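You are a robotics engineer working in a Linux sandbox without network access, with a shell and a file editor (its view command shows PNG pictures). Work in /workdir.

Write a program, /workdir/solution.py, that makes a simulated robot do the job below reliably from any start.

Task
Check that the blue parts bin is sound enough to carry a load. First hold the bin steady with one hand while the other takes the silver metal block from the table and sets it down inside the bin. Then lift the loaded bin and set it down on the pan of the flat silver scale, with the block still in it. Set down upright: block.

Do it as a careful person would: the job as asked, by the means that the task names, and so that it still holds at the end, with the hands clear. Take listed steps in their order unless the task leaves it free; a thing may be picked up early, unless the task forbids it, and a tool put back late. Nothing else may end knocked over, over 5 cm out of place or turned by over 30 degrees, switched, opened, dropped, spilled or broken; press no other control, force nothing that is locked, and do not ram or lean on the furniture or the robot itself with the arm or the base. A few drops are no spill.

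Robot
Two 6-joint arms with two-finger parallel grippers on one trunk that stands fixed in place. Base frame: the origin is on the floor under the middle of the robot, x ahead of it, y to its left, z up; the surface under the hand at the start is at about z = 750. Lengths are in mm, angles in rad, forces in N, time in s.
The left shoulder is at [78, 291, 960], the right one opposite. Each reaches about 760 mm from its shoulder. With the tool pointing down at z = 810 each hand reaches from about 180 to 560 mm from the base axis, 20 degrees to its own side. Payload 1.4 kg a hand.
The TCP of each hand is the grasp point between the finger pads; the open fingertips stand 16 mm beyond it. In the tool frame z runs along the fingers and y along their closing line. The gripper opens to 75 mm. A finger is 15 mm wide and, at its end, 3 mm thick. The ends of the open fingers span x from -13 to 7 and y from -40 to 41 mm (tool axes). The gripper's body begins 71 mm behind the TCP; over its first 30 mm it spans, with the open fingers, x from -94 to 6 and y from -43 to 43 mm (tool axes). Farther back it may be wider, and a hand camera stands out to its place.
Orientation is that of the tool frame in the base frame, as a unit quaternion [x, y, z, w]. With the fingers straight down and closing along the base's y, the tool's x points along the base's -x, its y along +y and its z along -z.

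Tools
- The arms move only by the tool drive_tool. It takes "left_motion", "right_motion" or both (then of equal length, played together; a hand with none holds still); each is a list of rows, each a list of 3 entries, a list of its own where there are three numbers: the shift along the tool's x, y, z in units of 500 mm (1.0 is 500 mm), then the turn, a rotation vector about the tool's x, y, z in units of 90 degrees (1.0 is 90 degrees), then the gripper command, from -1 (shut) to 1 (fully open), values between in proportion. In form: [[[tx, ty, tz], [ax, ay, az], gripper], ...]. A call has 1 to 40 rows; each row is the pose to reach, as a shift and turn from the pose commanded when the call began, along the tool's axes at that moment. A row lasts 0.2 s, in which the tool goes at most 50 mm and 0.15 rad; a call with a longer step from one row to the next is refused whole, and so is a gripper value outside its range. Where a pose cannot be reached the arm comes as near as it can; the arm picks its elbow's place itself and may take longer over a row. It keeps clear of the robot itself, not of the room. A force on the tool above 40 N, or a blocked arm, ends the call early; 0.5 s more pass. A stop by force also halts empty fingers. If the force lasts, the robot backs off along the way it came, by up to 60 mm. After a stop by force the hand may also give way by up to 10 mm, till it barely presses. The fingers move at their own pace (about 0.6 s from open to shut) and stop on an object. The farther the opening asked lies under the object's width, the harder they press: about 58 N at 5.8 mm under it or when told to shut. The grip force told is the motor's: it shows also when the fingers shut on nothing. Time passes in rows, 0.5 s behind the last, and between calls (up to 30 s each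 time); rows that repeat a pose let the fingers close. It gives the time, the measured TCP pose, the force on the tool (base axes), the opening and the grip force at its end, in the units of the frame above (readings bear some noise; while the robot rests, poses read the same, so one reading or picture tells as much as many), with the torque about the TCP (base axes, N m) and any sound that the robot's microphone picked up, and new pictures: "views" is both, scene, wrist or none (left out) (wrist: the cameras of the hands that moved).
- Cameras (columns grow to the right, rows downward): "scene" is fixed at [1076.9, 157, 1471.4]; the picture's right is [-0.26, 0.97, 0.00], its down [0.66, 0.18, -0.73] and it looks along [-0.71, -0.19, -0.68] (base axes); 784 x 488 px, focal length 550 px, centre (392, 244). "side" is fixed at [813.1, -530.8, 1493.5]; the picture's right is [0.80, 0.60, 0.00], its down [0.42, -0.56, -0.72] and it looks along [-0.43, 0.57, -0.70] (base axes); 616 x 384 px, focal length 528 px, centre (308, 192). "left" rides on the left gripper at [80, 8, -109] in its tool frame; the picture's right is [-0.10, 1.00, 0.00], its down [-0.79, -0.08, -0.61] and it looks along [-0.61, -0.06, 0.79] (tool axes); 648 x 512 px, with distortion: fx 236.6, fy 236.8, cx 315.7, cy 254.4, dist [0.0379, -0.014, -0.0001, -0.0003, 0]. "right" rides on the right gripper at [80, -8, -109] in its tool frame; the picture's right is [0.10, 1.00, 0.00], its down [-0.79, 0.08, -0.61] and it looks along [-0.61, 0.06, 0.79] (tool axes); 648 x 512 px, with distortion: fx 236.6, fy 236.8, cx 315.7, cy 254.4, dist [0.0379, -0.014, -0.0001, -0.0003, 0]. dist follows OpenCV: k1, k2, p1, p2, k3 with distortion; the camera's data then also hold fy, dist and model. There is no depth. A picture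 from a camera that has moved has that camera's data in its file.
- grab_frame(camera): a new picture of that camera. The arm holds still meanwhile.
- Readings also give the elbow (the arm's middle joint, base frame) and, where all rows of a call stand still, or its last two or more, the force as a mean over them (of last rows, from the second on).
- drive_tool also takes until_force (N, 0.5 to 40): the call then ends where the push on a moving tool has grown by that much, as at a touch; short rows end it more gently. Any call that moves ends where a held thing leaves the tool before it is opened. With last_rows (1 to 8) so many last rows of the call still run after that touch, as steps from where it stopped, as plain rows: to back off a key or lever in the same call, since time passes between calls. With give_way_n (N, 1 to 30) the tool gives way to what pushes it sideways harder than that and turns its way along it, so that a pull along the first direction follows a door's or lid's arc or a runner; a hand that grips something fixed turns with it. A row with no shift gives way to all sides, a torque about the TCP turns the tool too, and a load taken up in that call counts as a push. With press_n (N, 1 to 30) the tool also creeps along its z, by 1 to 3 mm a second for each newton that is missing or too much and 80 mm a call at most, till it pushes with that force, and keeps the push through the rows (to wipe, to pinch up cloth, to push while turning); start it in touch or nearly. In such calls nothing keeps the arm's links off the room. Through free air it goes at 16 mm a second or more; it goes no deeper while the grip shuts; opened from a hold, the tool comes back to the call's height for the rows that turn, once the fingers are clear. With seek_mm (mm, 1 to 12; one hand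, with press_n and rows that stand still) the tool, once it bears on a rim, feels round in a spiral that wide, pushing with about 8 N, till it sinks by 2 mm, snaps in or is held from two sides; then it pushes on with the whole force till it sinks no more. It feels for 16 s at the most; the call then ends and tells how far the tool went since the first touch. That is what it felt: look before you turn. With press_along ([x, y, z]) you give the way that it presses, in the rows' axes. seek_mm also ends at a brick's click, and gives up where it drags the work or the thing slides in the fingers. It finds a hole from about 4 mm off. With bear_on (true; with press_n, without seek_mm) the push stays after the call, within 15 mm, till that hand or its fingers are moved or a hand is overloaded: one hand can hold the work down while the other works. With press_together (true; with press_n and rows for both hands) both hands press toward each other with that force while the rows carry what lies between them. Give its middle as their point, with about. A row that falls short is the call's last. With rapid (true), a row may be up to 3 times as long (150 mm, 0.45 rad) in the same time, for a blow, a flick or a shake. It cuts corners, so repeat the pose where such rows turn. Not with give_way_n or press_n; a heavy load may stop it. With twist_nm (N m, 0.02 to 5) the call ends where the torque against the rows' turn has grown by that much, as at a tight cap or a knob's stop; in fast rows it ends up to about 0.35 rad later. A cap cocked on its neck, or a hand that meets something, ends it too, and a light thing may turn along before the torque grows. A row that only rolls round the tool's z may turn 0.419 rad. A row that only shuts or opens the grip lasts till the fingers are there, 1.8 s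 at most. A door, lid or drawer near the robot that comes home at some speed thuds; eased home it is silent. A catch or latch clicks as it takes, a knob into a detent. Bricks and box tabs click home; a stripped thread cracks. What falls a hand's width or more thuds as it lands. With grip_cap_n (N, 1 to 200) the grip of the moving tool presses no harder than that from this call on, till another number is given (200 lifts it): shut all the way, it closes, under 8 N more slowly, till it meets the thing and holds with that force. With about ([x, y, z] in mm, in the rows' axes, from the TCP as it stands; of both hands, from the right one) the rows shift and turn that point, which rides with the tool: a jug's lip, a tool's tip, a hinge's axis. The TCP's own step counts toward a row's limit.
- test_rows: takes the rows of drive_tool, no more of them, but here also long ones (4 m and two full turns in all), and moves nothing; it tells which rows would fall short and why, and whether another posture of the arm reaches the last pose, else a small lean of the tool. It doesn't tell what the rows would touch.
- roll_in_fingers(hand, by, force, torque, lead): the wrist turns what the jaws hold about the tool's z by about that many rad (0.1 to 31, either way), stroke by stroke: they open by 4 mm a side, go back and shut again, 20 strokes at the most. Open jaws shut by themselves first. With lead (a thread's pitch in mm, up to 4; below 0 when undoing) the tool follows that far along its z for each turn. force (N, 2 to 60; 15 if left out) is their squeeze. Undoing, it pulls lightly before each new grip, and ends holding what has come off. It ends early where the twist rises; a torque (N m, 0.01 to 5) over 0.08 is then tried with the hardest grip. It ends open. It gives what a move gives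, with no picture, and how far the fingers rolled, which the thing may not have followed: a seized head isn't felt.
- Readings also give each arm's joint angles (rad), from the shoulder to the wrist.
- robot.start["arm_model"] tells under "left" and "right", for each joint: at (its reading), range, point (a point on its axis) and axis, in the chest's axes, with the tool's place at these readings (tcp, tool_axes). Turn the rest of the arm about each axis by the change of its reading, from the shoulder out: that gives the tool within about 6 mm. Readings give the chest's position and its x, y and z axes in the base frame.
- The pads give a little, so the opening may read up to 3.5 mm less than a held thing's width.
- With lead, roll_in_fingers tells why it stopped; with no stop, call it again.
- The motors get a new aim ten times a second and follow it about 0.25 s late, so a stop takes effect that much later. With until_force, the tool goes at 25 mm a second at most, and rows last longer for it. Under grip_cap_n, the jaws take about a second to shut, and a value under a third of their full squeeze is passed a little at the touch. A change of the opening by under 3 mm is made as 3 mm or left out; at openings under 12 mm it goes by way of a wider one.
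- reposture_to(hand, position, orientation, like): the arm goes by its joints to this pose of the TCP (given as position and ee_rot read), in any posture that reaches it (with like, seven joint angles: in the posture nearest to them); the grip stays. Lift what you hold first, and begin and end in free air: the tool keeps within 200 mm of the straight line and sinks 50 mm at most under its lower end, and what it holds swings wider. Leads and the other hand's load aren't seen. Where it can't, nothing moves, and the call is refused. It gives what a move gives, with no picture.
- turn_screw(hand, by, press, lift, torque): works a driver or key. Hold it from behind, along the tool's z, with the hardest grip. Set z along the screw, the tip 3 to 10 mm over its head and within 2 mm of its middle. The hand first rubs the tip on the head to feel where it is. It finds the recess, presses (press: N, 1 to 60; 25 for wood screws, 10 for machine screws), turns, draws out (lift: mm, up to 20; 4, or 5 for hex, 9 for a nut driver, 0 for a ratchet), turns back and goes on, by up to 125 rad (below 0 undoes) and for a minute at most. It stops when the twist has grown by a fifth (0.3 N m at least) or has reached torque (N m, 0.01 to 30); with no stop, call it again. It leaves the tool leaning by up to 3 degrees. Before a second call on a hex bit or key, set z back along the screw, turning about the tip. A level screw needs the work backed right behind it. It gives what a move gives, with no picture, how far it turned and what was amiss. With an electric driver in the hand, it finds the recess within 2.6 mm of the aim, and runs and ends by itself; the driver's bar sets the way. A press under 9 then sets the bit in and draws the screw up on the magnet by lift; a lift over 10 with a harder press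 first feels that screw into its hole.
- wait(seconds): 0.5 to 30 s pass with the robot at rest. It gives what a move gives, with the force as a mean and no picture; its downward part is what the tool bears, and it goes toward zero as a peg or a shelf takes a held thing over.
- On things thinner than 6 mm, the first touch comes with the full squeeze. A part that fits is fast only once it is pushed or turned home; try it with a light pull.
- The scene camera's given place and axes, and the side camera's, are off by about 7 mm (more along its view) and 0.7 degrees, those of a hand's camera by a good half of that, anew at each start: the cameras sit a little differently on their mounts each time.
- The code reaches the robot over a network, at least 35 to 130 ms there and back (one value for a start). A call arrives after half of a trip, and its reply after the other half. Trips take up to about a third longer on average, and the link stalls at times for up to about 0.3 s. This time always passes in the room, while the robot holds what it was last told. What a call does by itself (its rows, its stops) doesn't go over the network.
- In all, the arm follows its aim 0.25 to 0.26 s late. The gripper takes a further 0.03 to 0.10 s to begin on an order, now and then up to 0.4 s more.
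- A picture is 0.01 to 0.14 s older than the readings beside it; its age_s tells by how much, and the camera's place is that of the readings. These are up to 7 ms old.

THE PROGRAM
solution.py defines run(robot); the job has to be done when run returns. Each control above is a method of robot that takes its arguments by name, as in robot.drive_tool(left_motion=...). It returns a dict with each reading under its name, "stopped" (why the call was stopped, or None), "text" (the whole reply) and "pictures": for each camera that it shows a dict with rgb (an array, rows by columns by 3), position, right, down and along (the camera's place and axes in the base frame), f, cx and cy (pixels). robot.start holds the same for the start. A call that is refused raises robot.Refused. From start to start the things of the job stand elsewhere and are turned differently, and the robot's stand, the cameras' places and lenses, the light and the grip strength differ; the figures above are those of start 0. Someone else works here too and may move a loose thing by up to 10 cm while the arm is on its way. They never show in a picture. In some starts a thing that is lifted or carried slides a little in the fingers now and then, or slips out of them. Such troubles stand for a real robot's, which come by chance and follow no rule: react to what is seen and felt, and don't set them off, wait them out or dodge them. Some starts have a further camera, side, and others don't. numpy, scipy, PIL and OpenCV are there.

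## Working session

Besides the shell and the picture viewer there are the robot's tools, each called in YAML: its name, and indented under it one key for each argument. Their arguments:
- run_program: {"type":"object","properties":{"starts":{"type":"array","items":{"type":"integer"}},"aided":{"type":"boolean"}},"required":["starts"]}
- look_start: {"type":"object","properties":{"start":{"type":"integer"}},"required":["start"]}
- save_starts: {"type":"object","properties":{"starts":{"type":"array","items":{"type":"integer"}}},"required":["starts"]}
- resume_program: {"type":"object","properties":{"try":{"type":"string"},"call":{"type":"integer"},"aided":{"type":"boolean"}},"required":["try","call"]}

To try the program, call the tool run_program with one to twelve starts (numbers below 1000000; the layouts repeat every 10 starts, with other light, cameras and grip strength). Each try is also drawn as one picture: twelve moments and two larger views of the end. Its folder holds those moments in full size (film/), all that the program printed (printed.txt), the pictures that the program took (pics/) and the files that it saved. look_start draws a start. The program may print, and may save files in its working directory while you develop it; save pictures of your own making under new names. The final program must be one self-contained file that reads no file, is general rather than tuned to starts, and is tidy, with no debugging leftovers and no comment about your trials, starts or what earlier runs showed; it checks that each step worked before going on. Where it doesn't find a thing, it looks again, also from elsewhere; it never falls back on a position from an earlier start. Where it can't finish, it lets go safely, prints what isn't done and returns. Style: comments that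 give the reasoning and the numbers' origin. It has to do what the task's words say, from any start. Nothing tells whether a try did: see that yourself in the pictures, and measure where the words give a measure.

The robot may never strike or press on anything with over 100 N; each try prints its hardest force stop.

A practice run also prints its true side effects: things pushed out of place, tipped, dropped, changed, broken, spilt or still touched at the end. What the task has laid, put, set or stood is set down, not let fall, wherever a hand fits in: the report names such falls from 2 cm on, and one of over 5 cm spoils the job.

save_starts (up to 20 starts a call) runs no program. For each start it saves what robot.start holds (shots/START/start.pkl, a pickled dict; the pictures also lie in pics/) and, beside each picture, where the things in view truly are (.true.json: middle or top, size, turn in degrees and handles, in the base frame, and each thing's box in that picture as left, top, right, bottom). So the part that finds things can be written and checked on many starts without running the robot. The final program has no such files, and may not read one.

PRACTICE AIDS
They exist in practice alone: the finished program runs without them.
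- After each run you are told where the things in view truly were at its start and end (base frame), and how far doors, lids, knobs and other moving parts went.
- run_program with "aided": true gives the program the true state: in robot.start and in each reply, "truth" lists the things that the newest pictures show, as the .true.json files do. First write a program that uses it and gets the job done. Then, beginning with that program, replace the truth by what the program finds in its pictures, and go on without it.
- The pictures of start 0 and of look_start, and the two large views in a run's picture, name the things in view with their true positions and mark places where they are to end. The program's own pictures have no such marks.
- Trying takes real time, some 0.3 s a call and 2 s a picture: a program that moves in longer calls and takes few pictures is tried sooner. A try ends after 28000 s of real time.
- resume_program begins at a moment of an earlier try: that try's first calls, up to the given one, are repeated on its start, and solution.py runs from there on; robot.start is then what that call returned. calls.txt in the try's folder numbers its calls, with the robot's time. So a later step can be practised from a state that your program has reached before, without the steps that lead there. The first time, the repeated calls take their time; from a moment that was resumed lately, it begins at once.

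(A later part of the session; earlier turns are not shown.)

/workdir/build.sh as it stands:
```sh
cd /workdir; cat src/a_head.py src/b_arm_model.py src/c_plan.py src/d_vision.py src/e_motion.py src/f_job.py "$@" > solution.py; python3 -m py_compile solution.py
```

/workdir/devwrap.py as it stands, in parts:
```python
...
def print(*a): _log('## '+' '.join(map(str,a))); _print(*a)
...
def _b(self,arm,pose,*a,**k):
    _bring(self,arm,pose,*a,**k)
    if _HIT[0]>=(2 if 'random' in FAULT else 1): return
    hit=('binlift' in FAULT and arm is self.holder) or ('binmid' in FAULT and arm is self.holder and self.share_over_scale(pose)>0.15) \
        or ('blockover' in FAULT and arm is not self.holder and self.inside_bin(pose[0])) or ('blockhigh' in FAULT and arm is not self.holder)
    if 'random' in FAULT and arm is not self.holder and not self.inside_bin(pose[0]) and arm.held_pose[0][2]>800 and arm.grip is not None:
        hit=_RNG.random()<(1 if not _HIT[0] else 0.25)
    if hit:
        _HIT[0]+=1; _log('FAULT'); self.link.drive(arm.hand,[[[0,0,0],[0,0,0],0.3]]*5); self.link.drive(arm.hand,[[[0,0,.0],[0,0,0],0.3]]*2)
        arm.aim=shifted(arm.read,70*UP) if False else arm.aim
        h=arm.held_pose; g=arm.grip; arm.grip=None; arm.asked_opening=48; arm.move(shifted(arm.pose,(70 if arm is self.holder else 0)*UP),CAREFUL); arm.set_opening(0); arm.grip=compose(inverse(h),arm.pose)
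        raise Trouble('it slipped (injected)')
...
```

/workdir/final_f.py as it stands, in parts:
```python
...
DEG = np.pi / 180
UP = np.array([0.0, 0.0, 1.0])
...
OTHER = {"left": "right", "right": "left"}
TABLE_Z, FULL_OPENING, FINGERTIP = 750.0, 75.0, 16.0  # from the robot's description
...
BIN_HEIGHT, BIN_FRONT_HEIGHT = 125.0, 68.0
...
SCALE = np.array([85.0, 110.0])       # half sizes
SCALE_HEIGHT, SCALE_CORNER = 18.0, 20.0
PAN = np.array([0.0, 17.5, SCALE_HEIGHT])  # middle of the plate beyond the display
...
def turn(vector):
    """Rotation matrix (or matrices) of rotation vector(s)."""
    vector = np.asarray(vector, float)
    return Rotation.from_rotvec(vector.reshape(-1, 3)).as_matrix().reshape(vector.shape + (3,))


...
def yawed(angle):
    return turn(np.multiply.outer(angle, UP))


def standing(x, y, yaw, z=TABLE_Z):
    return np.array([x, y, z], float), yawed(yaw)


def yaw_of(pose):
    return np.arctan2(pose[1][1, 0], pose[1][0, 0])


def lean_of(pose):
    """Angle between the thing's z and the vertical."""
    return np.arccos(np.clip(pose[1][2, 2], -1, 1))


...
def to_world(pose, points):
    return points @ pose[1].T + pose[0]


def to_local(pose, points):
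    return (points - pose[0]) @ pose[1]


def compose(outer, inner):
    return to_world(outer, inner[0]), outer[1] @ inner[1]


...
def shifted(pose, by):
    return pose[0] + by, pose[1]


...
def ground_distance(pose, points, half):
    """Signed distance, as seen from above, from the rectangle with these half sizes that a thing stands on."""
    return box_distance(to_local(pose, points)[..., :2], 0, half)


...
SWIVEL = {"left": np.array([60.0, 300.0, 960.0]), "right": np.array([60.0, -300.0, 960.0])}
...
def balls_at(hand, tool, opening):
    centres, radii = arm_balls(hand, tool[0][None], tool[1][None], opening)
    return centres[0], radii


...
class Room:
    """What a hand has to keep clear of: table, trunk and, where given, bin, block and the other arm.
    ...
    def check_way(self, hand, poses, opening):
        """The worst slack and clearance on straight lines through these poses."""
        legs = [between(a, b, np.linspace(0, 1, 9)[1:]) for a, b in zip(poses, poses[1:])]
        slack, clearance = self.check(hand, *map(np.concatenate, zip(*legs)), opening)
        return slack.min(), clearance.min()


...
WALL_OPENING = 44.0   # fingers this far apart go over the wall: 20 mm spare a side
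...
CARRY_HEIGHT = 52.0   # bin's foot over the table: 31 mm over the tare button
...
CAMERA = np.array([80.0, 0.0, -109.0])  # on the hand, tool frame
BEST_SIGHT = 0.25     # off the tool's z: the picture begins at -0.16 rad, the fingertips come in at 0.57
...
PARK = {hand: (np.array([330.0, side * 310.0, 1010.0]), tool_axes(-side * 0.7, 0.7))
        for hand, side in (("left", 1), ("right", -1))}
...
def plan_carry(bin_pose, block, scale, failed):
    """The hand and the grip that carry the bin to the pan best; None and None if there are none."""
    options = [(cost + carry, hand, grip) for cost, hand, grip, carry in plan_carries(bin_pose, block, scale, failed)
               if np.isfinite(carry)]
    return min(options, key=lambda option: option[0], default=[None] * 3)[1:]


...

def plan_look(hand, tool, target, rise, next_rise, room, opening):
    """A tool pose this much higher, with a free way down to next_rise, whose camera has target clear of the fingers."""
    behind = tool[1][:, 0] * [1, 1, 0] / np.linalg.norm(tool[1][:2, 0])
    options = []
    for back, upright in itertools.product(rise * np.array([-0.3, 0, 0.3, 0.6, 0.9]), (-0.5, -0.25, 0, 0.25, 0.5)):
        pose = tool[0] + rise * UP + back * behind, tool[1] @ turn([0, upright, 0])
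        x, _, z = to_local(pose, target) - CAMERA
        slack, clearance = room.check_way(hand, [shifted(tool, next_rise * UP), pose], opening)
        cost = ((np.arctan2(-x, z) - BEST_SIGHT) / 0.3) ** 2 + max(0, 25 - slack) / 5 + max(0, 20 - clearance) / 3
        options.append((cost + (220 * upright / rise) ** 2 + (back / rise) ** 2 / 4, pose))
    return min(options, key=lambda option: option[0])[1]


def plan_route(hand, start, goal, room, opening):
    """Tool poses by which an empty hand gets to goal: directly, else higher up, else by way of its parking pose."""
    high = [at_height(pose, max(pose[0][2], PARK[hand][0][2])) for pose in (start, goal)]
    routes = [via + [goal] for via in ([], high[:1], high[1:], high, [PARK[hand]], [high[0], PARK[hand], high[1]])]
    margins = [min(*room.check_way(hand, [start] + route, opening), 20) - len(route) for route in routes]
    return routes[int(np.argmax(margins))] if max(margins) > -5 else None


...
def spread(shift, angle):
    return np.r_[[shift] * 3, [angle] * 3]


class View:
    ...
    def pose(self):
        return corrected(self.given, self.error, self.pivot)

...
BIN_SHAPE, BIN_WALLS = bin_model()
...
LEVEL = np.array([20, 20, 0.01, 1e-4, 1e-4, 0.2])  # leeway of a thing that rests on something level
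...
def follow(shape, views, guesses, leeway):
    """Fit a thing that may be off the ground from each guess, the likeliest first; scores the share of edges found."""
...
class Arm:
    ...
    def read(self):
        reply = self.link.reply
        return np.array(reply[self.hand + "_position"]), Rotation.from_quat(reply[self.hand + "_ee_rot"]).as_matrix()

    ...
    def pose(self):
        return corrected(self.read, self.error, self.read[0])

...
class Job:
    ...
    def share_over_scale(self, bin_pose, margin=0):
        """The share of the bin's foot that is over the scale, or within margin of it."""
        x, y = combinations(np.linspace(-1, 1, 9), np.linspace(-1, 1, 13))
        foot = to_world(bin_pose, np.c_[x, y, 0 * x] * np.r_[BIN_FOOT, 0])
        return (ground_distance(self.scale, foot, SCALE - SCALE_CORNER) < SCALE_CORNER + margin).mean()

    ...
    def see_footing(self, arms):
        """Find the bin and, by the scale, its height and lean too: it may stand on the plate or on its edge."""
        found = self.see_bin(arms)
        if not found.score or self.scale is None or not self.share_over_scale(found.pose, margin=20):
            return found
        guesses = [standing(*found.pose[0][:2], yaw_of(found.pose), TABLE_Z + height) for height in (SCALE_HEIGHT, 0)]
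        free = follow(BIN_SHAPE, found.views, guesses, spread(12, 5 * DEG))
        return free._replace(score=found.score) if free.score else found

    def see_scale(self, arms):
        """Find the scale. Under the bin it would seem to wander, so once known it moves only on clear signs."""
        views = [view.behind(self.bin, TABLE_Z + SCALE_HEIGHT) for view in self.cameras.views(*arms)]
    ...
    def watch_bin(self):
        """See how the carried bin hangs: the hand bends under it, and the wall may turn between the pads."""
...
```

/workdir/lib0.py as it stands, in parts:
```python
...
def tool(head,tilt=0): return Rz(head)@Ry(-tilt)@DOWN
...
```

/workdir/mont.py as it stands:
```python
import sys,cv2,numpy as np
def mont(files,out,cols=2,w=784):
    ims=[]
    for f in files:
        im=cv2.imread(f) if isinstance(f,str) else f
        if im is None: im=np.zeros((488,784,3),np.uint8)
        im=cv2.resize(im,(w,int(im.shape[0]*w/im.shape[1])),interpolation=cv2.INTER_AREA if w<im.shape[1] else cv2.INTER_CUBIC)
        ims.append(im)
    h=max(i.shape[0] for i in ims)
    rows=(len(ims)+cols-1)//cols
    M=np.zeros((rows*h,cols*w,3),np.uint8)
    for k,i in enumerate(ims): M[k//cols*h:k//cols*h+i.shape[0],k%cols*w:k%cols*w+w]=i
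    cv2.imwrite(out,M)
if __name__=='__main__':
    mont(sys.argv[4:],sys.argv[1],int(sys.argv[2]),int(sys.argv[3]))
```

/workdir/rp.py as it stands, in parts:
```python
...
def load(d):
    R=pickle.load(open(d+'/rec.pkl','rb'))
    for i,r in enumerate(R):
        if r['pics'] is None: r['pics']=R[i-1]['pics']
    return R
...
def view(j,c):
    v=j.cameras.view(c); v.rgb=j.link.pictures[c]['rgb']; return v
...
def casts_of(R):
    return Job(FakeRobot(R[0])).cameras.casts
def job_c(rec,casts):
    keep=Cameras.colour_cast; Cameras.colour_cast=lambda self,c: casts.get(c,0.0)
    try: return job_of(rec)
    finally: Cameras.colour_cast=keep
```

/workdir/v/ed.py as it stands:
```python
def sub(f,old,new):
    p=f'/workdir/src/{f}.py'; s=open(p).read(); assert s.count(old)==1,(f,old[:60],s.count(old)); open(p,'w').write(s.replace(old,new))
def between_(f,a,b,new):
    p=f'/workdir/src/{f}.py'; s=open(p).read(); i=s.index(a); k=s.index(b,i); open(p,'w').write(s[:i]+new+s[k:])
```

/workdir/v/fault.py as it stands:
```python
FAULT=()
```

View /workdir/v/a.png

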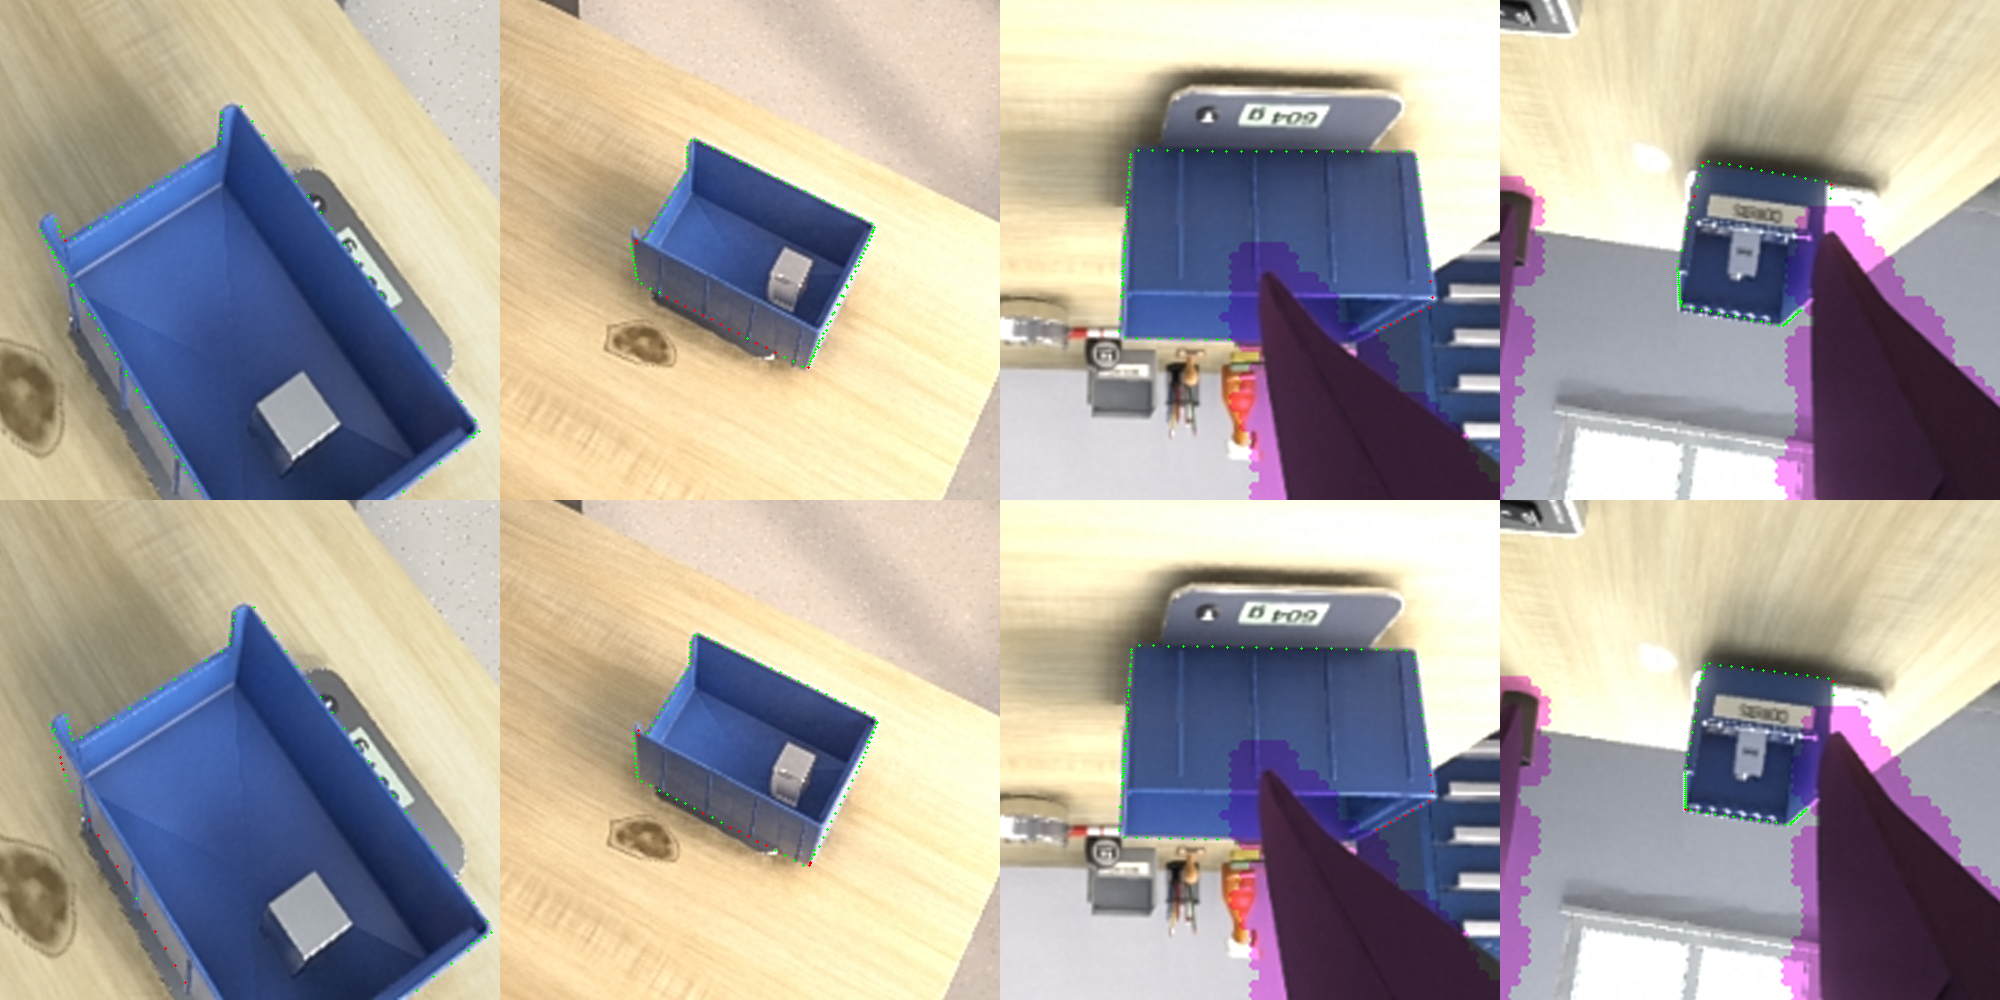

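```bash
cd /workdir && nproc && ls -d runs/*/rec.pkl | wc -l && du -shc runs/*/rec.pkl | tail -1 && python - <<'E'
import glob,re,numpy as np
E={'watch_bin':[], 'see_footing':[]}
for f in sorted(glob.glob('runs/*/log.txt')):
    for l in open(f):
        m=re.match(r'(\d+) \d+s (watch_bin|see_footing) ([\d.]+) \((\S+) (\S+) (\S+) y(\S+) t(\d+)\) \[(\S+) (\S+) (\S+) y(\S+) t(\d+)\]',l)
        if m: E[m[2]].append((f,int(m[1]),float(m[3]),int(m[8]),int(m[13])))
for k,v in E.items():
    d=np.array([a[3]-a[4] for a in v]); print(k,len(v),dict(zip(*np.unique(d,return_counts=True))))
    print([(a[0][5:-8],a[1],a[3],a[4]) for a in v if abs(a[3]-a[4])>=(4 if k=='watch_bin' else 3)][:60])
E
python - <<'E'
import pickle
R=pickle.load(open('/workdir/runs/058_start165/rec.pkl','rb'))
print(R[-1]['truth']['blue parts bin'])
E
```

```text
2
86
3.1G	total
watch_bin 601 {np.int64(-4): np.int64(1), np.int64(-3): np.int64(2), np.int64(-2): np.int64(7), np.int64(-1): np.int64(161), np.int64(0): np.int64(342), np.int64(1): np.int64(81), np.int64(2): np.int64(4), np.int64(3): np.int64(1), np.int64(4): np.int64(1), np.int64(5): np.int64(1)}
[('033_start65', 90, 1, 5), ('058_start165', 236, 6, 1), ('058_start165', 265, 5, 1)]
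see_footing 240 {np.int64(-1): np.int64(16), np.int64(0): np.int64(198), np.int64(1): np.int64(17), np.int64(2): np.int64(1), np.int64(5): np.int64(8)}
[('058_start165', 275, 5, 0), ('058_start165', 289, 5, 0), ('058_start165', 303, 5, 0), ('058_start165', 317, 5, 0), ('058_start165', 384, 5, 0), ('058_start165', 398, 5, 0), ('058_start165', 412, 5, 0), ('058_start165', 426, 5, 0)]
{'name': 'blue parts bin', 'centre': [690.0, 143.0, 830.0], 'size': [150.0, 235.0, 125.0], 'yaw': -44.0, 'tilt': 0, 'foot_top_z': [768.0, 893.0], 'handles': [[610.0, 60.0, 833.0]]}
```

```bash
cd /workdir && export OMP_NUM_THREADS=1 OPENBLAS_NUM_THREADS=1 && cat > t83.py <<'E'
# watch_bin with and without the foot edges of walls seen at a grazing angle (fixed cameras)
from rp import *
import multiprocessing as mp
_fe=find_edges; LIM=[0]
def find_edges(view,shape,pose,reach):
    l,a,f,w=_fe(view,shape,pose,reach)
    if shape is BIN_SHAPE and view.camera not in OTHER and LIM[0] and len(l):
        idx=cdist(l,shape.points).argmin(1)
        sight=to_local(pose,view.pose[0])-l; sight/=np.linalg.norm(sight,axis=1,keepdims=True)
        c=[(sight*n[idx]).sum(1) for n in shape.normals]
        g=np.any([(x>0)&(x<LIM[0]) for x in c],axis=0)&(l[:,2]<BIN_HEIGHT-1)
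        return l[~g],a[~g],f[~g],w[~g]
    return l,a,f,w
def do(d):
    out=[]
    try: R=load(d); casts=casts_of(R)
    except Exception as e: return out
    for rec in R:
        if rec['name']!='watch_bin' or 'blue parts bin' not in rec['truth']: continue
        t=rec['truth']['blue parts bin']; row=[d[5:],rec['n'],t.get('tilt',0)]
        for lim in (0,0.2):
            LIM[0]=lim; j=job_c(rec,casts)
            try: j.watch_bin()
            except KeyError: row=None; break
            row+=[np.degrees(lean_of(j.bin)),np.linalg.norm(to_world(j.bin,62.5*UP)-t['centre'])]
        if row: out.append(row)
    return out
if __name__=='__main__':
    ds=sorted(os.path.dirname(f) for f in glob.glob('runs/*/rec.pkl'))
    with mp.Pool(2) as p: rows=sum(p.map(do,ds,1),[])
    pickle.dump(rows,open('v/t83.pkl','wb'))
    A=np.array([r[2:] for r in rows]); np.set_printoptions(precision=2)
    print(len(A))
    for k in (1,3): print('lean rms',np.sqrt(np.mean((A[:,k]-A[:,0])**2)),'n>2.5',(np.abs(A[:,k]-A[:,0])>2.5).sum(),'pos',np.percentile(A[:,k+1],[50,90,99]))
    for r in rows:
        if abs(r[3]-r[5])>1.2: print(r[0],r[1],np.array(r[2:]))
E
time python t83.py
```

```text
592
lean rms 0.7208489672990949 n>2.5 6 pos [ 5.64 10.6  16.62]
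lean rms 0.7208489672990949 n>2.5 6 pos [ 5.64 10.6  16.62]
real	1m56.763s
user	3m43.709s
sys	0m3.056s
```

```bash
cd /workdir && export OMP_NUM_THREADS=1 OPENBLAS_NUM_THREADS=1 && cat > t84.py <<'E'
# sight of the bin from the two look poses, for regrips on and near the pan
from rp import *
L=[((491,-40,-103),(677,143,-135),(680,139,-44)),((523,33,21),(677,214,-135),(694,221,22)),((557,-27,28),(713,107,-135),(725,87,119)),((557,-27,28),(713,107,-135),(736,127,30)),
((413,-61,-160),(677,72,-135),(686,74,-163)),((491,-56,77),(677,143,-135),(684,136,134)),((438,-13,-115),(677,143,-135),(690,143,-44)),((467,5,36),(677,143,-135),(678,136,137)),
((440,-71,-97),(578,180,-90),(578,182,-137)),((445,-28,-158),(713,107,-135),(734,117,-152)),((474,4,-132),(677,143,-135),(679,149,-164))]
def sight(pose,target):
    x,y,z=to_local(pose,target)-CAMERA; return np.arctan2(-x,z)
if __name__=='__main__':
  for b0,s,b1 in L:
    R_=yawed(s[2]*DEG); scale=(np.array([s[0],s[1],750.])-R_@(PAN*[1,1,0]),R_)
    line=[]
    for share in (0,.5,.75,.9,1):
        b=np.array(b0)+(np.array(b1)-b0)*share
        bp=standing(b[0],b[1],b[2]*DEG,750+18*(share>.7)); block=(bp[0]+41.5*UP,bp[1])
        hand,grip=plan_carry(bp,block,scale,[])
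        if hand is None: line.append('   none   '); continue
        room=Room(bp,block,balls_at(OTHER[hand],PARK[OTHER[hand]],75)); tool=compose(bp,grip); t=bp[0]+62.5*UP
        a=[sight(plan_look(hand,tool,t,r,n,room,WALL_OPENING),t) for r,n in((130,65),(65,0))]
        line.append(f"{hand[0]} tilt{np.degrees(np.arccos(-grip[1][2,2])):3.0f} {a[0]:5.2f} {a[1]:5.2f}")
    print(b1,' | '.join(line))
E
python t84.py
```

```text
(680, 139, -44) l tilt 52  0.17  0.15 | l tilt 58  0.19  0.11 | l tilt 58  0.19  0.14 | l tilt 58 -0.04  0.11 | l tilt 58 -0.29  0.01
(694, 221, 22) l tilt 58  0.19  0.11 | l tilt 58  0.19  0.11 | l tilt 58  0.19  0.11 | l tilt 58  0.03  0.11 | l tilt 58 -0.20  0.11
(725, 87, 119) l tilt 58  0.19  0.11 | l tilt 58  0.19  0.11 | l tilt 58  0.19  0.14 | l tilt 58  0.19  0.11 | l tilt 58  0.05  0.09
(736, 127, 30) l tilt 58  0.19  0.11 | l tilt 58  0.19  0.11 | l tilt 58  0.19  0.11 | l tilt 58  0.03  0.11 | l tilt 58  0.05  0.09
(686, 74, -163) l tilt 58  0.19  0.11 | l tilt 58  0.19  0.11 | l tilt 58  0.19  0.11 | l tilt 58  0.03  0.11 | l tilt 58  0.05  0.13
(684, 136, 134) l tilt 52  0.17  0.15 | l tilt 58  0.19  0.11 | l tilt 58  0.19  0.14 | l tilt 58  0.03  0.11 | l tilt 58 -0.20  0.01
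(690, 143, -44) l tilt 58  0.19  0.11 | l tilt 58  0.19  0.11 | l tilt 58  0.19  0.11 | l tilt 58  0.03  0.11 | l tilt 58 -0.20  0.06
(678, 136, 137) l tilt 58  0.19  0.11 | l tilt 58  0.19  0.11 | l tilt 58  0.19  0.11 | l tilt 58  0.03  0.11 | l tilt 58 -0.29  0.06
(578, 182, -137) l tilt 35  0.20  0.23 | l tilt 35  0.16  0.24 | l tilt 35  0.16  0.18 | l tilt 20  0.25  0.29 | l tilt 35  0.16  0.18
(734, 117, -152) l tilt 58  0.21  0.13 | l tilt 58  0.21  0.13 | l tilt 58  0.21  0.13 | l tilt 58  0.05  0.13 | l tilt 64 -0.04  0.09
(679, 149, -164) l tilt 58  0.19  0.11 | l tilt 58  0.19  0.11 | l tilt 58  0.19  0.11 | l tilt 58  0.03  0.11 | l tilt 58 -0.14  0.11
```

```bash
cd /workdir && export OMP_NUM_THREADS=1 OPENBLAS_NUM_THREADS=1 && sed -i 's/^def do(d):/import rp; rp.find_edges=find_edges\ndef do(d):/' t83.py && time python t83.py
```

```text
592
lean rms 0.7208489672990949 n>2.5 6 pos [ 5.64 10.6  16.62]
lean rms 0.7627923522939707 n>2.5 4 pos [ 5.5  10.39 16.64]
006_start0 78 [3.   4.1  8.81 1.89 9.28]
010_start13 249 [ 1.    0.45 15.38  5.21 19.49]
010_start24 105 [ 4.    4.19  7.8   1.24 13.95]
017_start24 83 [3.   3.   8.03 1.11 9.26]
018_start23 96 [0.   0.46 5.43 1.7  4.72]
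019_start25 98 [1.   0.76 7.42 2.42 7.38]
027_start62 115 [1.   0.22 6.81 1.52 7.86]
027_start64 60 [ 0.    1.64 10.5   0.23 10.25]
033_start65 76 [1.   0.94 6.9  9.42 9.73]
033_start65 90 [ 5.    1.75 14.22  3.65  6.64]
058_start165 236 [1.   5.59 7.74 3.22 4.24]
058_start165 254 [2.   5.15 8.21 2.16 4.44]
058_start165 265 [1.   5.22 8.2  0.76 4.14]
real	2m25.787s
user	4m36.519s
sys	0m5.919s
```

```bash
cd /workdir/v && cat > e27.py <<'E'
from ed import *
between_('c_plan','def plan_look(','def plan_route(','''def plan_look(hand, tool, target, rise, next_rise, room, opening):
    """A tool pose this much higher, with a free way down to next_rise, whose camera has target clear of the fingers.

    A stretched arm can't rise and draw back at once; it may come nearer to its shoulder, by as much as next_rise.
    """
    behind, inwards = (np.r_[way[:2], 0] / np.linalg.norm(way[:2]) for way in (tool[1][:, 0], SWIVEL[hand] - tool[0]))
    backs, options = rise * np.array([-0.3, 0, 0.3, 0.6, 0.9]), []
    for back, upright, nearer in itertools.product(backs, (-0.5, -0.25, 0, 0.25, 0.5), {0, next_rise}):
        pose = tool[0] + rise * UP + back * behind + nearer * inwards, tool[1] @ turn([0, upright, 0])
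        x, _, z = to_local(pose, target) - CAMERA
        slack, clearance = room.check_way(hand, [shifted(tool, next_rise * UP), pose], opening)
        cost = ((np.arctan2(-x, z) - BEST_SIGHT) / 0.3) ** 2 + max(0, 25 - slack) / 5 + max(0, 20 - clearance) / 3
        options.append((cost + (220 * upright / rise) ** 2 + (back / rise) ** 2 / 4 + 2 * (nearer / rise) ** 2, pose))
    return min(options, key=lambda option: option[0])[1]


''')
sub('f_job','''        guesses = [standing(*found.pose[0][:2], yaw_of(found.pose), TABLE_Z + height) for height in (SCALE_HEIGHT, 0)]
        free = follow(BIN_SHAPE, found.views, guesses, spread(12, 5 * DEG))
''','''        guesses = [standing(*found.pose[0][:2], yaw_of(found.pose), TABLE_Z + height) for height in (SCALE_HEIGHT, 0)]
        # A wall seen edge-on can feign a lean. But the block shifts the weight by 40 mm at most,
        # so a bin whose middle is farther than that within the plate stands flat on it.
        flat = ground_distance(self.scale, found.pose[0], SCALE) < -45
        free = follow(BIN_SHAPE, found.views, guesses[:1] if flat else guesses, LEVEL if flat else spread(12, 5 * DEG))
''')
E
python e27.py && cd .. && export OMP_NUM_THREADS=1 OPENBLAS_NUM_THREADS=1 && python t84.py
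```

```text
(680, 139, -44) l tilt 52  0.17  0.15 | l tilt 58  0.19  0.11 | l tilt 58  0.19  0.14 | l tilt 58  0.19  0.11 | l tilt 58  0.10  0.01
(694, 221, 22) l tilt 58  0.19  0.11 | l tilt 58  0.19  0.11 | l tilt 58  0.19  0.11 | l tilt 58  0.18  0.11 | l tilt 58  0.10  0.11
(725, 87, 119) l tilt 58  0.19  0.11 | l tilt 58  0.19  0.11 | l tilt 58  0.19  0.14 | l tilt 58  0.19  0.11 | l tilt 58  0.11  0.09
(736, 127, 30) l tilt 58  0.19  0.11 | l tilt 58  0.19  0.11 | l tilt 58  0.19  0.11 | l tilt 58  0.03  0.11 | l tilt 58  0.05  0.09
(686, 74, -163) l tilt 58  0.19  0.11 | l tilt 58  0.19  0.11 | l tilt 58  0.19  0.11 | l tilt 58  0.03  0.11 | l tilt 58  0.05  0.13
(684, 136, 134) l tilt 52  0.17  0.15 | l tilt 58  0.19  0.11 | l tilt 58  0.19  0.14 | l tilt 58  0.19  0.11 | l tilt 58  0.18  0.01
(690, 143, -44) l tilt 58  0.19  0.11 | l tilt 58  0.19  0.11 | l tilt 58  0.19  0.11 | l tilt 58  0.19  0.11 | l tilt 58  0.08  0.06
(678, 136, 137) l tilt 58  0.19  0.11 | l tilt 58  0.19  0.11 | l tilt 58  0.19  0.11 | l tilt 58  0.19  0.11 | l tilt 58  0.10  0.06
(578, 182, -137) l tilt 35  0.20  0.23 | l tilt 35  0.16  0.24 | l tilt 35  0.16  0.18 | l tilt 20  0.25  0.29 | l tilt 35  0.16  0.18
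(734, 117, -152) l tilt 58  0.21  0.13 | l tilt 58  0.21  0.13 | l tilt 58  0.21  0.13 | l tilt 58  0.05  0.13 | l tilt 64  0.13  0.09
(679, 149, -164) l tilt 58  0.19  0.11 | l tilt 58  0.19  0.11 | l tilt 58  0.19  0.11 | l tilt 58  0.03  0.11 | l tilt 58  0.18  0.11
```

```bash
cd /workdir && export OMP_NUM_THREADS=1 OPENBLAS_NUM_THREADS=1 && cat > t85.py <<'E'
# see_footing wherever the bin was near the scale
from rp import *
import multiprocessing as mp
def do(d):
    out=[]
    try: R=load(d); casts=casts_of(R)
    except Exception as e: return out
    for rec in R:
        if rec['name']!='see_footing' or 'blue parts bin' not in rec['truth'] or rec['pre']['scale'] is None: continue
        t=rec['truth']['blue parts bin']
        dist=ground_distance(rec['pre']['scale'],np.array(t['centre']),SCALE)
        if dist>90: continue
        j=job_c(rec,casts)
        try: f=j.see_footing([j.arms[h] for h in rec['args'][0]])
        except KeyError: continue
        if not f.score: print(d,rec['n'],'unseen'); continue
        out.append([d[5:],rec['n'],dist,t.get('tilt',0),np.degrees(lean_of(f.pose)),np.linalg.norm(to_world(f.pose,62.5*UP)-t['centre'])])
    return out
if __name__=='__main__':
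    ds=sorted(os.path.dirname(f) for f in glob.glob('runs/*/rec.pkl'))
    with mp.Pool(2) as p: rows=sum(p.map(do,ds,1),[])
    A=np.array([r[2:] for r in rows]); print(len(A),'flat',(A[:,0]<-45).sum(),'true tilt among flat',A[A[:,0]<-45,1].max(),'pos',np.percentile(A[:,3],[50,90,100]))
    for r in rows:
        if r[3]>0 or r[4]>2 or '058' in r[0]: print(r[0],r[1],np.array(r[2:]))
E
time python t85.py
python - <<'E'
s=open('/workdir/devwrap.py').read()
if 'binpan' not in s:
    s=s.replace("    if 'random' in FAULT and arm is not self.holder and not","    if 'binpan' in FAULT and arm is self.holder and self.share_over_scale(pose)>0.4 and pose[0][2]<TABLE_Z+CARRY_HEIGHT-5: hit=True\n    if 'random' in FAULT and arm is not self.holder and not")
    open('/workdir/devwrap.py','w').write(s)
E
echo "FAULT=('binpan',)" > v/fault.py && sh build.sh devwrap.py v/fault.py && echo built
```

```text
40 flat 40 true tilt among flat 0.0 pos [ 4.9 10.9 12.5]
058_start165 275 [-84.2   0.    0.    4.3]
058_start165 289 [-84.2   0.    0.    4.9]
058_start165 303 [-84.2   0.    0.   12.4]
058_start165 317 [-84.2   0.    0.   12.5]
058_start165 384 [-84.2   0.    0.   10.6]
058_start165 398 [-84.2   0.    0.   12.4]
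058_start165 412 [-84.2   0.    0.   10.8]
058_start165 426 [-84.2   0.    0.   12.2]
built
real	0m31.891s
user	0m51.052s
sys	0m4.295s
```

run_program:
  starts: [165,60,61,62,68]
  aided: true

```text
start 165: the program ran to its end; ended at 169 s after 160 calls; force stops 0; side effects: none; picture: runs/059_start165/film.png
truly, at the start (base frame, mm): blue parts bin middle [438.0, -13.0, 812.0], turned -115.0 degrees; short test block middle [259.0, -96.0, 787.0], turned -86.0 degrees; cover bin top [438.0, -13.0, 754.0], turned -115.0 degrees; parts scale pan top [677.0, 143.0, 768.0], turned -135.0 degrees; usb stick middle [316.0, -340.0, 754.0], turned -65.0 degrees; speed dial middle [488.0, -350.0, 804.0], turned to 70.0 degrees (shut 0.0, open 70.0); probe button middle [517.0, -319.0, 798.0], slid to -0.0 (shut 0.0, open 3.0); parts scale tare button middle [565.0, 178.0, 769.0], slid to -0.0 (shut 0.0, open 2.0); down button middle [538.0, -293.0, 798.0], slid to -0.0 (shut 0.0, open 3.0); power switch middle [573.0, -264.0, 798.0], turned to 20.0 degrees (shut 0.0, open 20.0); cycle button middle [539.0, -337.0, 798.0], slid to -0.0 (shut 0.0, open 3.0); up button middle [560.0, -311.0, 798.0], slid to -0.0 (shut 0.0, open 3.0); jog box middle [558.0, -330.0, 773.0], turned -129.0 degrees; emergency stop middle [534.0, -387.0, 815.0], slid to 0.0 (shut 0.0, open 7.0); parts scale middle [665.0, 156.0, 759.0], turned -135.0 degrees
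truly, at the end (base frame, mm): blue parts bin middle [682.0, 137.0, 830.0], turned -41.0 degrees; short test block middle [708.0, 164.0, 809.0], turned -39.0 degrees; cover bin top [682.0, 137.0, 772.0], turned -41.0 degrees; parts scale pan top [677.0, 143.0, 768.0], turned -135.0 degrees; usb stick middle [316.0, -340.0, 754.0], turned -65.0 degrees; speed dial middle [488.0, -350.0, 804.0], turned to 70.0 degrees (shut 0.0, open 70.0); probe button middle [517.0, -319.0, 798.0], slid to -0.0 (shut 0.0, open 3.0); emergency stop middle [534.0, -387.0, 815.0], slid to 0.0 (shut 0.0, open 7.0); down button middle [538.0, -293.0, 798.0], slid to -0.0 (shut 0.0, open 3.0); cycle button middle [539.0, -337.0, 798.0], slid to -0.0 (shut 0.0, open 3.0); up button middle [560.0, -311.0, 798.0], slid to -0.0 (shut 0.0, open 3.0); jog box middle [558.0, -330.0, 773.0], turned -129.0 degrees; power switch middle [573.0, -264.0, 798.0], turned to 20.0 degrees (shut 0.0, open 20.0); parts scale tare button middle [565.0, 177.0, 769.0], slid to -0.0 (shut 0.0, open 2.0); parts scale middle [665.0, 156.0, 759.0], turned -135.0 degrees
truly, parts that move: speed dial turns from 0 (shut) to 70 (open) degrees: 70 at the start, 70 to 70 on the way, 70 at the end; probe button slides from 0 (shut) to 3 (open) mm: -0 at the start, -0 to -0 on the way, -0 at the end; parts scale tare button slides from 0 (shut) to 2 (open) mm: -0 at the start, -0 to -0 on the way, -0 at the end; down button slides from 0 (shut) to 3 (open) mm: -0 at the start, -0 to -0 on the way, -0 at the end; power switch turns from 0 (shut) to 20 (open) degrees: 20 at the start, 20 to 20 on the way, 20 at the end; cycle button slides from 0 (shut) to 3 (open) mm: -0 at the start, -0 to -0 on the way, -0 at the end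; up button slides from 0 (shut) to 3 (open) mm: -0 at the start, -0 to -0 on the way, -0 at the end; emergency stop slides from 0 (shut) to 7 (open) mm: 0 at the start, 0 to 0 on the way, 0 at the end
Trouble: it slipped (injected).
Done: the bin stands on the scale's pan with the block upright in it.

start 60: the program ran to its end; ended at 213 s after 200 calls; force stops 0; side effects: none; picture: runs/059_start60/film.png
truly, at the start (base frame, mm): blue parts bin middle [491.0, -40.0, 812.0], turned -103.0 degrees; short test block middle [273.0, -115.0, 787.0], turned 56.0 degrees; cover bin top [491.0, -40.0, 754.0], turned -103.0 degrees; parts scale pan top [677.0, 143.0, 768.0], turned -135.0 degrees; usb stick middle [316.0, -340.0, 754.0], turned -65.0 degrees; parts scale tare button middle [565.0, 177.0, 769.0], slid to -0.0 (shut 0.0, open 2.0); speed dial middle [488.0, -350.0, 804.0], turned to 70.0 degrees (shut 0.0, open 70.0); probe button middle [517.0, -319.0, 798.0], slid to -0.0 (shut 0.0, open 3.0); down button middle [538.0, -293.0, 798.0], slid to -0.0 (shut 0.0, open 3.0); power switch middle [573.0, -264.0, 798.0], turned to 20.0 degrees (shut 0.0, open 20.0); cycle button middle [539.0, -337.0, 798.0], slid to -0.0 (shut 0.0, open 3.0); up button middle [560.0, -312.0, 798.0], slid to -0.0 (shut 0.0, open 3.0); jog box middle [558.0, -330.0, 773.0], turned -129.0 degrees; emergency stop middle [534.0, -387.0, 815.0], slid to 0.0 (shut 0.0, open 7.0); parts scale middle [665.0, 156.0, 759.0], turned -135.0 degrees
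truly, at the end (base frame, mm): blue parts bin middle [685.0, 130.0, 830.0], turned -54.0 degrees; short test block middle [695.0, 121.0, 809.0], turned 98.0 degrees; cover bin top [685.0, 130.0, 772.0], turned -54.0 degrees; parts scale pan top [677.0, 143.0, 768.0], turned -135.0 degrees; usb stick middle [316.0, -340.0, 754.0], turned -65.0 degrees; speed dial middle [488.0, -350.0, 804.0], turned to 70.0 degrees (shut 0.0, open 70.0); probe button middle [517.0, -319.0, 798.0], slid to -0.0 (shut 0.0, open 3.0); emergency stop middle [534.0, -387.0, 815.0], slid to 0.0 (shut 0.0, open 7.0); down button middle [538.0, -293.0, 798.0], slid to -0.0 (shut 0.0, open 3.0); cycle button middle [539.0, -337.0, 798.0], slid to -0.0 (shut 0.0, open 3.0); up button middle [560.0, -312.0, 798.0], slid to -0.0 (shut 0.0, open 3.0); jog box middle [558.0, -330.0, 773.0], turned -129.0 degrees; power switch middle [573.0, -264.0, 798.0], turned to 20.0 degrees (shut 0.0, open 20.0); parts scale tare button middle [565.0, 177.0, 769.0], slid to -0.0 (shut 0.0, open 2.0)
truly, parts that move: parts scale tare button slides from 0 (shut) to 2 (open) mm: -0 at the start, -0 to -0 on the way, -0 at the end; speed dial turns from 0 (shut) to 70 (open) degrees: 70 at the start, 70 to 70 on the way, 70 at the end; probe button slides from 0 (shut) to 3 (open) mm: -0 at the start, -0 to -0 on the way, -0 at the end; down button slides from 0 (shut) to 3 (open) mm: -0 at the start, -0 to -0 on the way, -0 at the end; power switch turns from 0 (shut) to 20 (open) degrees: 20 at the start, 20 to 20 on the way, 20 at the end; cycle button slides from 0 (shut) to 3 (open) mm: -0 at the start, -0 to -0 on the way, -0 at the end; up button slides from 0 (shut) to 3 (open) mm: -0 at the start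, -0 to -0 on the way, -0 at the end; emergency stop slides from 0 (shut) to 7 (open) mm: 0 at the start, 0 to 0 on the way, 0 at the end
Trouble: it slipped (injected).
Done: the bin stands on the scale's pan with the block upright in it.

start 61: the program ran to its end; ended at 155 s after 140 calls; force stops 0; side effects: none; picture: runs/059_start61/film.png
truly, at the start (base frame, mm): blue parts bin middle [523.0, 33.0, 812.0], turned 21.0 degrees; short test block middle [269.0, -54.0, 787.0], turned -87.0 degrees; cover bin top [523.0, 33.0, 754.0], turned 21.0 degrees; parts scale pan top [677.0, 214.0, 768.0], turned -135.0 degrees; usb stick middle [316.0, -269.0, 754.0], turned -65.0 degrees; speed dial middle [488.0, -279.0, 804.0], turned to 70.0 degrees (shut 0.0, open 70.0); probe button middle [517.0, -248.0, 798.0], slid to -0.0 (shut 0.0, open 3.0); down button middle [538.0, -223.0, 798.0], slid to -0.0 (shut 0.0, open 3.0); parts scale tare button middle [565.0, 248.0, 769.0], slid to -0.0 (shut 0.0, open 2.0); power switch middle [573.0, -193.0, 798.0], turned to 20.0 degrees (shut 0.0, open 20.0); cycle button middle [539.0, -266.0, 798.0], slid to -0.0 (shut 0.0, open 3.0); up button middle [560.0, -241.0, 798.0], slid to -0.0 (shut 0.0, open 3.0); emergency stop middle [534.0, -317.0, 815.0], slid to 0.0 (shut 0.0, open 7.0); jog box middle [558.0, -259.0, 773.0], turned -129.0 degrees
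truly, at the end (base frame, mm): blue parts bin middle [690.0, 220.0, 830.0], turned 22.0 degrees; short test block middle [720.0, 172.0, 809.0], turned -159.0 degrees; cover bin top [690.0, 220.0, 772.0], turned 22.0 degrees; parts scale pan top [678.0, 214.0, 768.0], turned -135.0 degrees; speed dial middle [488.0, -279.0, 804.0], turned to 70.0 degrees (shut 0.0, open 70.0); usb stick middle [316.0, -269.0, 754.0], turned -65.0 degrees; emergency stop middle [534.0, -317.0, 815.0], slid to 0.0 (shut 0.0, open 7.0); probe button middle [517.0, -248.0, 798.0], slid to -0.0 (shut 0.0, open 3.0); cycle button middle [539.0, -266.0, 798.0], slid to -0.0 (shut 0.0, open 3.0); down button middle [538.0, -223.0, 798.0], slid to -0.0 (shut 0.0, open 3.0); up button middle [560.0, -241.0, 798.0], slid to -0.0 (shut 0.0, open 3.0); jog box middle [558.0, -259.0, 773.0], turned -129.0 degrees; power switch middle [573.0, -193.0, 798.0], turned to 20.0 degrees (shut 0.0, open 20.0); parts scale tare button middle [565.0, 249.0, 769.0], slid to -0.0 (shut 0.0, open 2.0); parts scale middle [665.0, 227.0, 759.0], turned -135.0 degrees
truly, parts that move: speed dial turns from 0 (shut) to 70 (open) degrees: 70 at the start, 70 to 70 on the way, 70 at the end; probe button slides from 0 (shut) to 3 (open) mm: -0 at the start, -0 to -0 on the way, -0 at the end; down button slides from 0 (shut) to 3 (open) mm: -0 at the start, -0 to -0 on the way, -0 at the end; parts scale tare button slides from 0 (shut) to 2 (open) mm: -0 at the start, -0 to -0 on the way, -0 at the end; power switch turns from 0 (shut) to 20 (open) degrees: 20 at the start, 20 to 20 on the way, 20 at the end; cycle button slides from 0 (shut) to 3 (open) mm: -0 at the start, -0 to -0 on the way, -0 at the end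; up button slides from 0 (shut) to 3 (open) mm: -0 at the start, -0 to -0 on the way, -0 at the end; emergency stop slides from 0 (shut) to 7 (open) mm: 0 at the start, 0 to 0 on the way, 0 at the end
Trouble: it slipped (injected).
Done: the bin stands on the scale's pan with the block upright in it.

start 62: the program ran to its end; ended at 164 s after 166 calls; force stops 0; side effects: none; picture: runs/059_start62/film.png
truly, at the start (base frame, mm): blue parts bin middle [557.0, -27.0, 812.0], turned 28.0 degrees; short test block middle [474.0, -175.0, 787.0], turned -11.0 degrees; cover bin top [557.0, -27.0, 754.0], turned 28.0 degrees; parts scale pan top [713.0, 108.0, 768.0], turned -135.0 degrees; usb stick middle [352.0, -375.0, 754.0], turned -65.0 degrees; parts scale tare button middle [600.0, 142.0, 769.0], slid to -0.0 (shut 0.0, open 2.0); speed dial middle [523.0, -385.0, 804.0], turned to 70.0 degrees (shut 0.0, open 70.0); probe button middle [552.0, -354.0, 798.0], slid to -0.0 (shut 0.0, open 3.0); down button middle [573.0, -329.0, 798.0], slid to -0.0 (shut 0.0, open 3.0); power switch middle [609.0, -299.0, 798.0], turned to 20.0 degrees (shut 0.0, open 20.0); cycle button middle [575.0, -372.0, 798.0], slid to -0.0 (shut 0.0, open 3.0); up button middle [595.0, -347.0, 798.0], slid to -0.0 (shut 0.0, open 3.0); jog box middle [593.0, -366.0, 773.0], turned -129.0 degrees; emergency stop middle [569.0, -423.0, 815.0], slid to 0.0 (shut 0.0, open 7.0); parts scale middle [700.0, 120.0, 759.0], turned -135.0 degrees
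truly, at the end (base frame, mm): blue parts bin middle [723.0, 124.0, 830.0], turned 25.0 degrees; short test block middle [749.0, 84.0, 809.0], turned 26.0 degrees; cover bin top [723.0, 124.0, 772.0], turned 25.0 degrees; parts scale pan top [713.0, 108.0, 768.0], turned -135.0 degrees; usb stick middle [352.0, -375.0, 754.0], turned -65.0 degrees; speed dial middle [523.0, -385.0, 804.0], turned to 70.0 degrees (shut 0.0, open 70.0); probe button middle [552.0, -354.0, 798.0], slid to -0.0 (shut 0.0, open 3.0); down button middle [573.0, -329.0, 798.0], slid to -0.0 (shut 0.0, open 3.0); emergency stop middle [569.0, -423.0, 815.0], slid to 0.0 (shut 0.0, open 7.0); cycle button middle [575.0, -372.0, 798.0], slid to -0.0 (shut 0.0, open 3.0); up button middle [595.0, -347.0, 798.0], slid to -0.0 (shut 0.0, open 3.0); power switch middle [609.0, -299.0, 798.0], turned to 20.0 degrees (shut 0.0, open 20.0); jog box middle [593.0, -366.0, 773.0], turned -129.0 degrees; parts scale tare button middle [600.0, 142.0, 769.0], slid to -0.0 (shut 0.0, open 2.0)
truly, parts that move: parts scale tare button slides from 0 (shut) to 2 (open) mm: -0 at the start, -0 to -0 on the way, -0 at the end; speed dial turns from 0 (shut) to 70 (open) degrees: 70 at the start, 70 to 70 on the way, 70 at the end; probe button slides from 0 (shut) to 3 (open) mm: -0 at the start, -0 to -0 on the way, -0 at the end; down button slides from 0 (shut) to 3 (open) mm: -0 at the start, -0 to -0 on the way, -0 at the end; power switch turns from 0 (shut) to 20 (open) degrees: 20 at the start, 20 to 20 on the way, 20 at the end; cycle button slides from 0 (shut) to 3 (open) mm: -0 at the start, -0 to -0 on the way, -0 at the end; up button slides from 0 (shut) to 3 (open) mm: -0 at the start, -0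 to -0 on the way, -0 at the end; emergency stop slides from 0 (shut) to 7 (open) mm: 0 at the start, 0 to 0 on the way, 0 at the end
Trouble: it slipped (injected).
Done: the bin stands on the scale's pan with the block upright in it.

start 68: the program ran to its end; ended at 196 s after 191 calls; force stops 0; side effects: none; picture: runs/059_start68/film.png
truly, at the start (base frame, mm): blue parts bin middle [445.0, -28.0, 812.0], turned -158.0 degrees; short test block middle [316.0, -151.0, 787.0], turned -83.0 degrees; cover bin top [445.0, -28.0, 754.0], turned -158.0 degrees; parts scale pan top [713.0, 107.0, 768.0], turned -135.0 degrees; usb stick middle [352.0, -375.0, 754.0], turned -65.0 degrees; parts scale tare button middle [600.0, 142.0, 769.0], slid to -0.0 (shut 0.0, open 2.0); speed dial middle [523.0, -385.0, 804.0], turned to 70.0 degrees (shut 0.0, open 70.0); probe button middle [552.0, -354.0, 798.0], slid to -0.0 (shut 0.0, open 3.0); down button middle [573.0, -329.0, 798.0], slid to -0.0 (shut 0.0, open 3.0); power switch middle [608.0, -300.0, 798.0], turned to 20.0 degrees (shut 0.0, open 20.0); cycle button middle [575.0, -373.0, 798.0], slid to -0.0 (shut 0.0, open 3.0); up button middle [595.0, -347.0, 798.0], slid to -0.0 (shut 0.0, open 3.0); jog box middle [593.0, -366.0, 773.0], turned -129.0 degrees; emergency stop middle [569.0, -423.0, 815.0], slid to 0.0 (shut 0.0, open 7.0)
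truly, at the end (base frame, mm): blue parts bin middle [722.0, 118.0, 830.0], turned -163.0 degrees; short test block middle [741.0, 102.0, 809.0], turned -165.0 degrees; cover bin top [722.0, 118.0, 772.0], turned -163.0 degrees; parts scale pan top [713.0, 108.0, 768.0], turned -135.0 degrees; usb stick middle [352.0, -375.0, 754.0], turned -65.0 degrees; speed dial middle [523.0, -385.0, 804.0], turned to 70.0 degrees (shut 0.0, open 70.0); probe button middle [552.0, -354.0, 798.0], slid to -0.0 (shut 0.0, open 3.0); down button middle [573.0, -329.0, 798.0], slid to -0.0 (shut 0.0, open 3.0); cycle button middle [575.0, -373.0, 798.0], slid to -0.0 (shut 0.0, open 3.0); emergency stop middle [569.0, -423.0, 815.0], slid to 0.0 (shut 0.0, open 7.0); up button middle [595.0, -347.0, 798.0], slid to -0.0 (shut 0.0, open 3.0); power switch middle [608.0, -300.0, 798.0], turned to 20.0 degrees (shut 0.0, open 20.0); jog box middle [593.0, -366.0, 773.0], turned -129.0 degrees; parts scale tare button middle [600.0, 142.0, 769.0], slid to -0.0 (shut 0.0, open 2.0)
truly, parts that move: parts scale tare button slides from 0 (shut) to 2 (open) mm: -0 at the start, -0 to -0 on the way, -0 at the end; speed dial turns from 0 (shut) to 70 (open) degrees: 70 at the start, 70 to 70 on the way, 70 at the end; probe button slides from 0 (shut) to 3 (open) mm: -0 at the start, -0 to -0 on the way, -0 at the end; down button slides from 0 (shut) to 3 (open) mm: -0 at the start, -0 to -0 on the way, -0 at the end; power switch turns from 0 (shut) to 20 (open) degrees: 20 at the start, 20 to 20 on the way, 20 at the end; cycle button slides from 0 (shut) to 3 (open) mm: -0 at the start, -0 to -0 on the way, -0 at the end; up button slides from 0 (shut) to 3 (open) mm: -0 at the start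, -0 to -0 on the way, -0 at the end; emergency stop slides from 0 (shut) to 7 (open) mm: 0 at the start, 0 to 0 on the way, 0 at the end
Trouble: it slipped (injected).
Trouble: it slipped out of the left hand.
Done: the bin stands on the scale's pan with the block upright in it.
```

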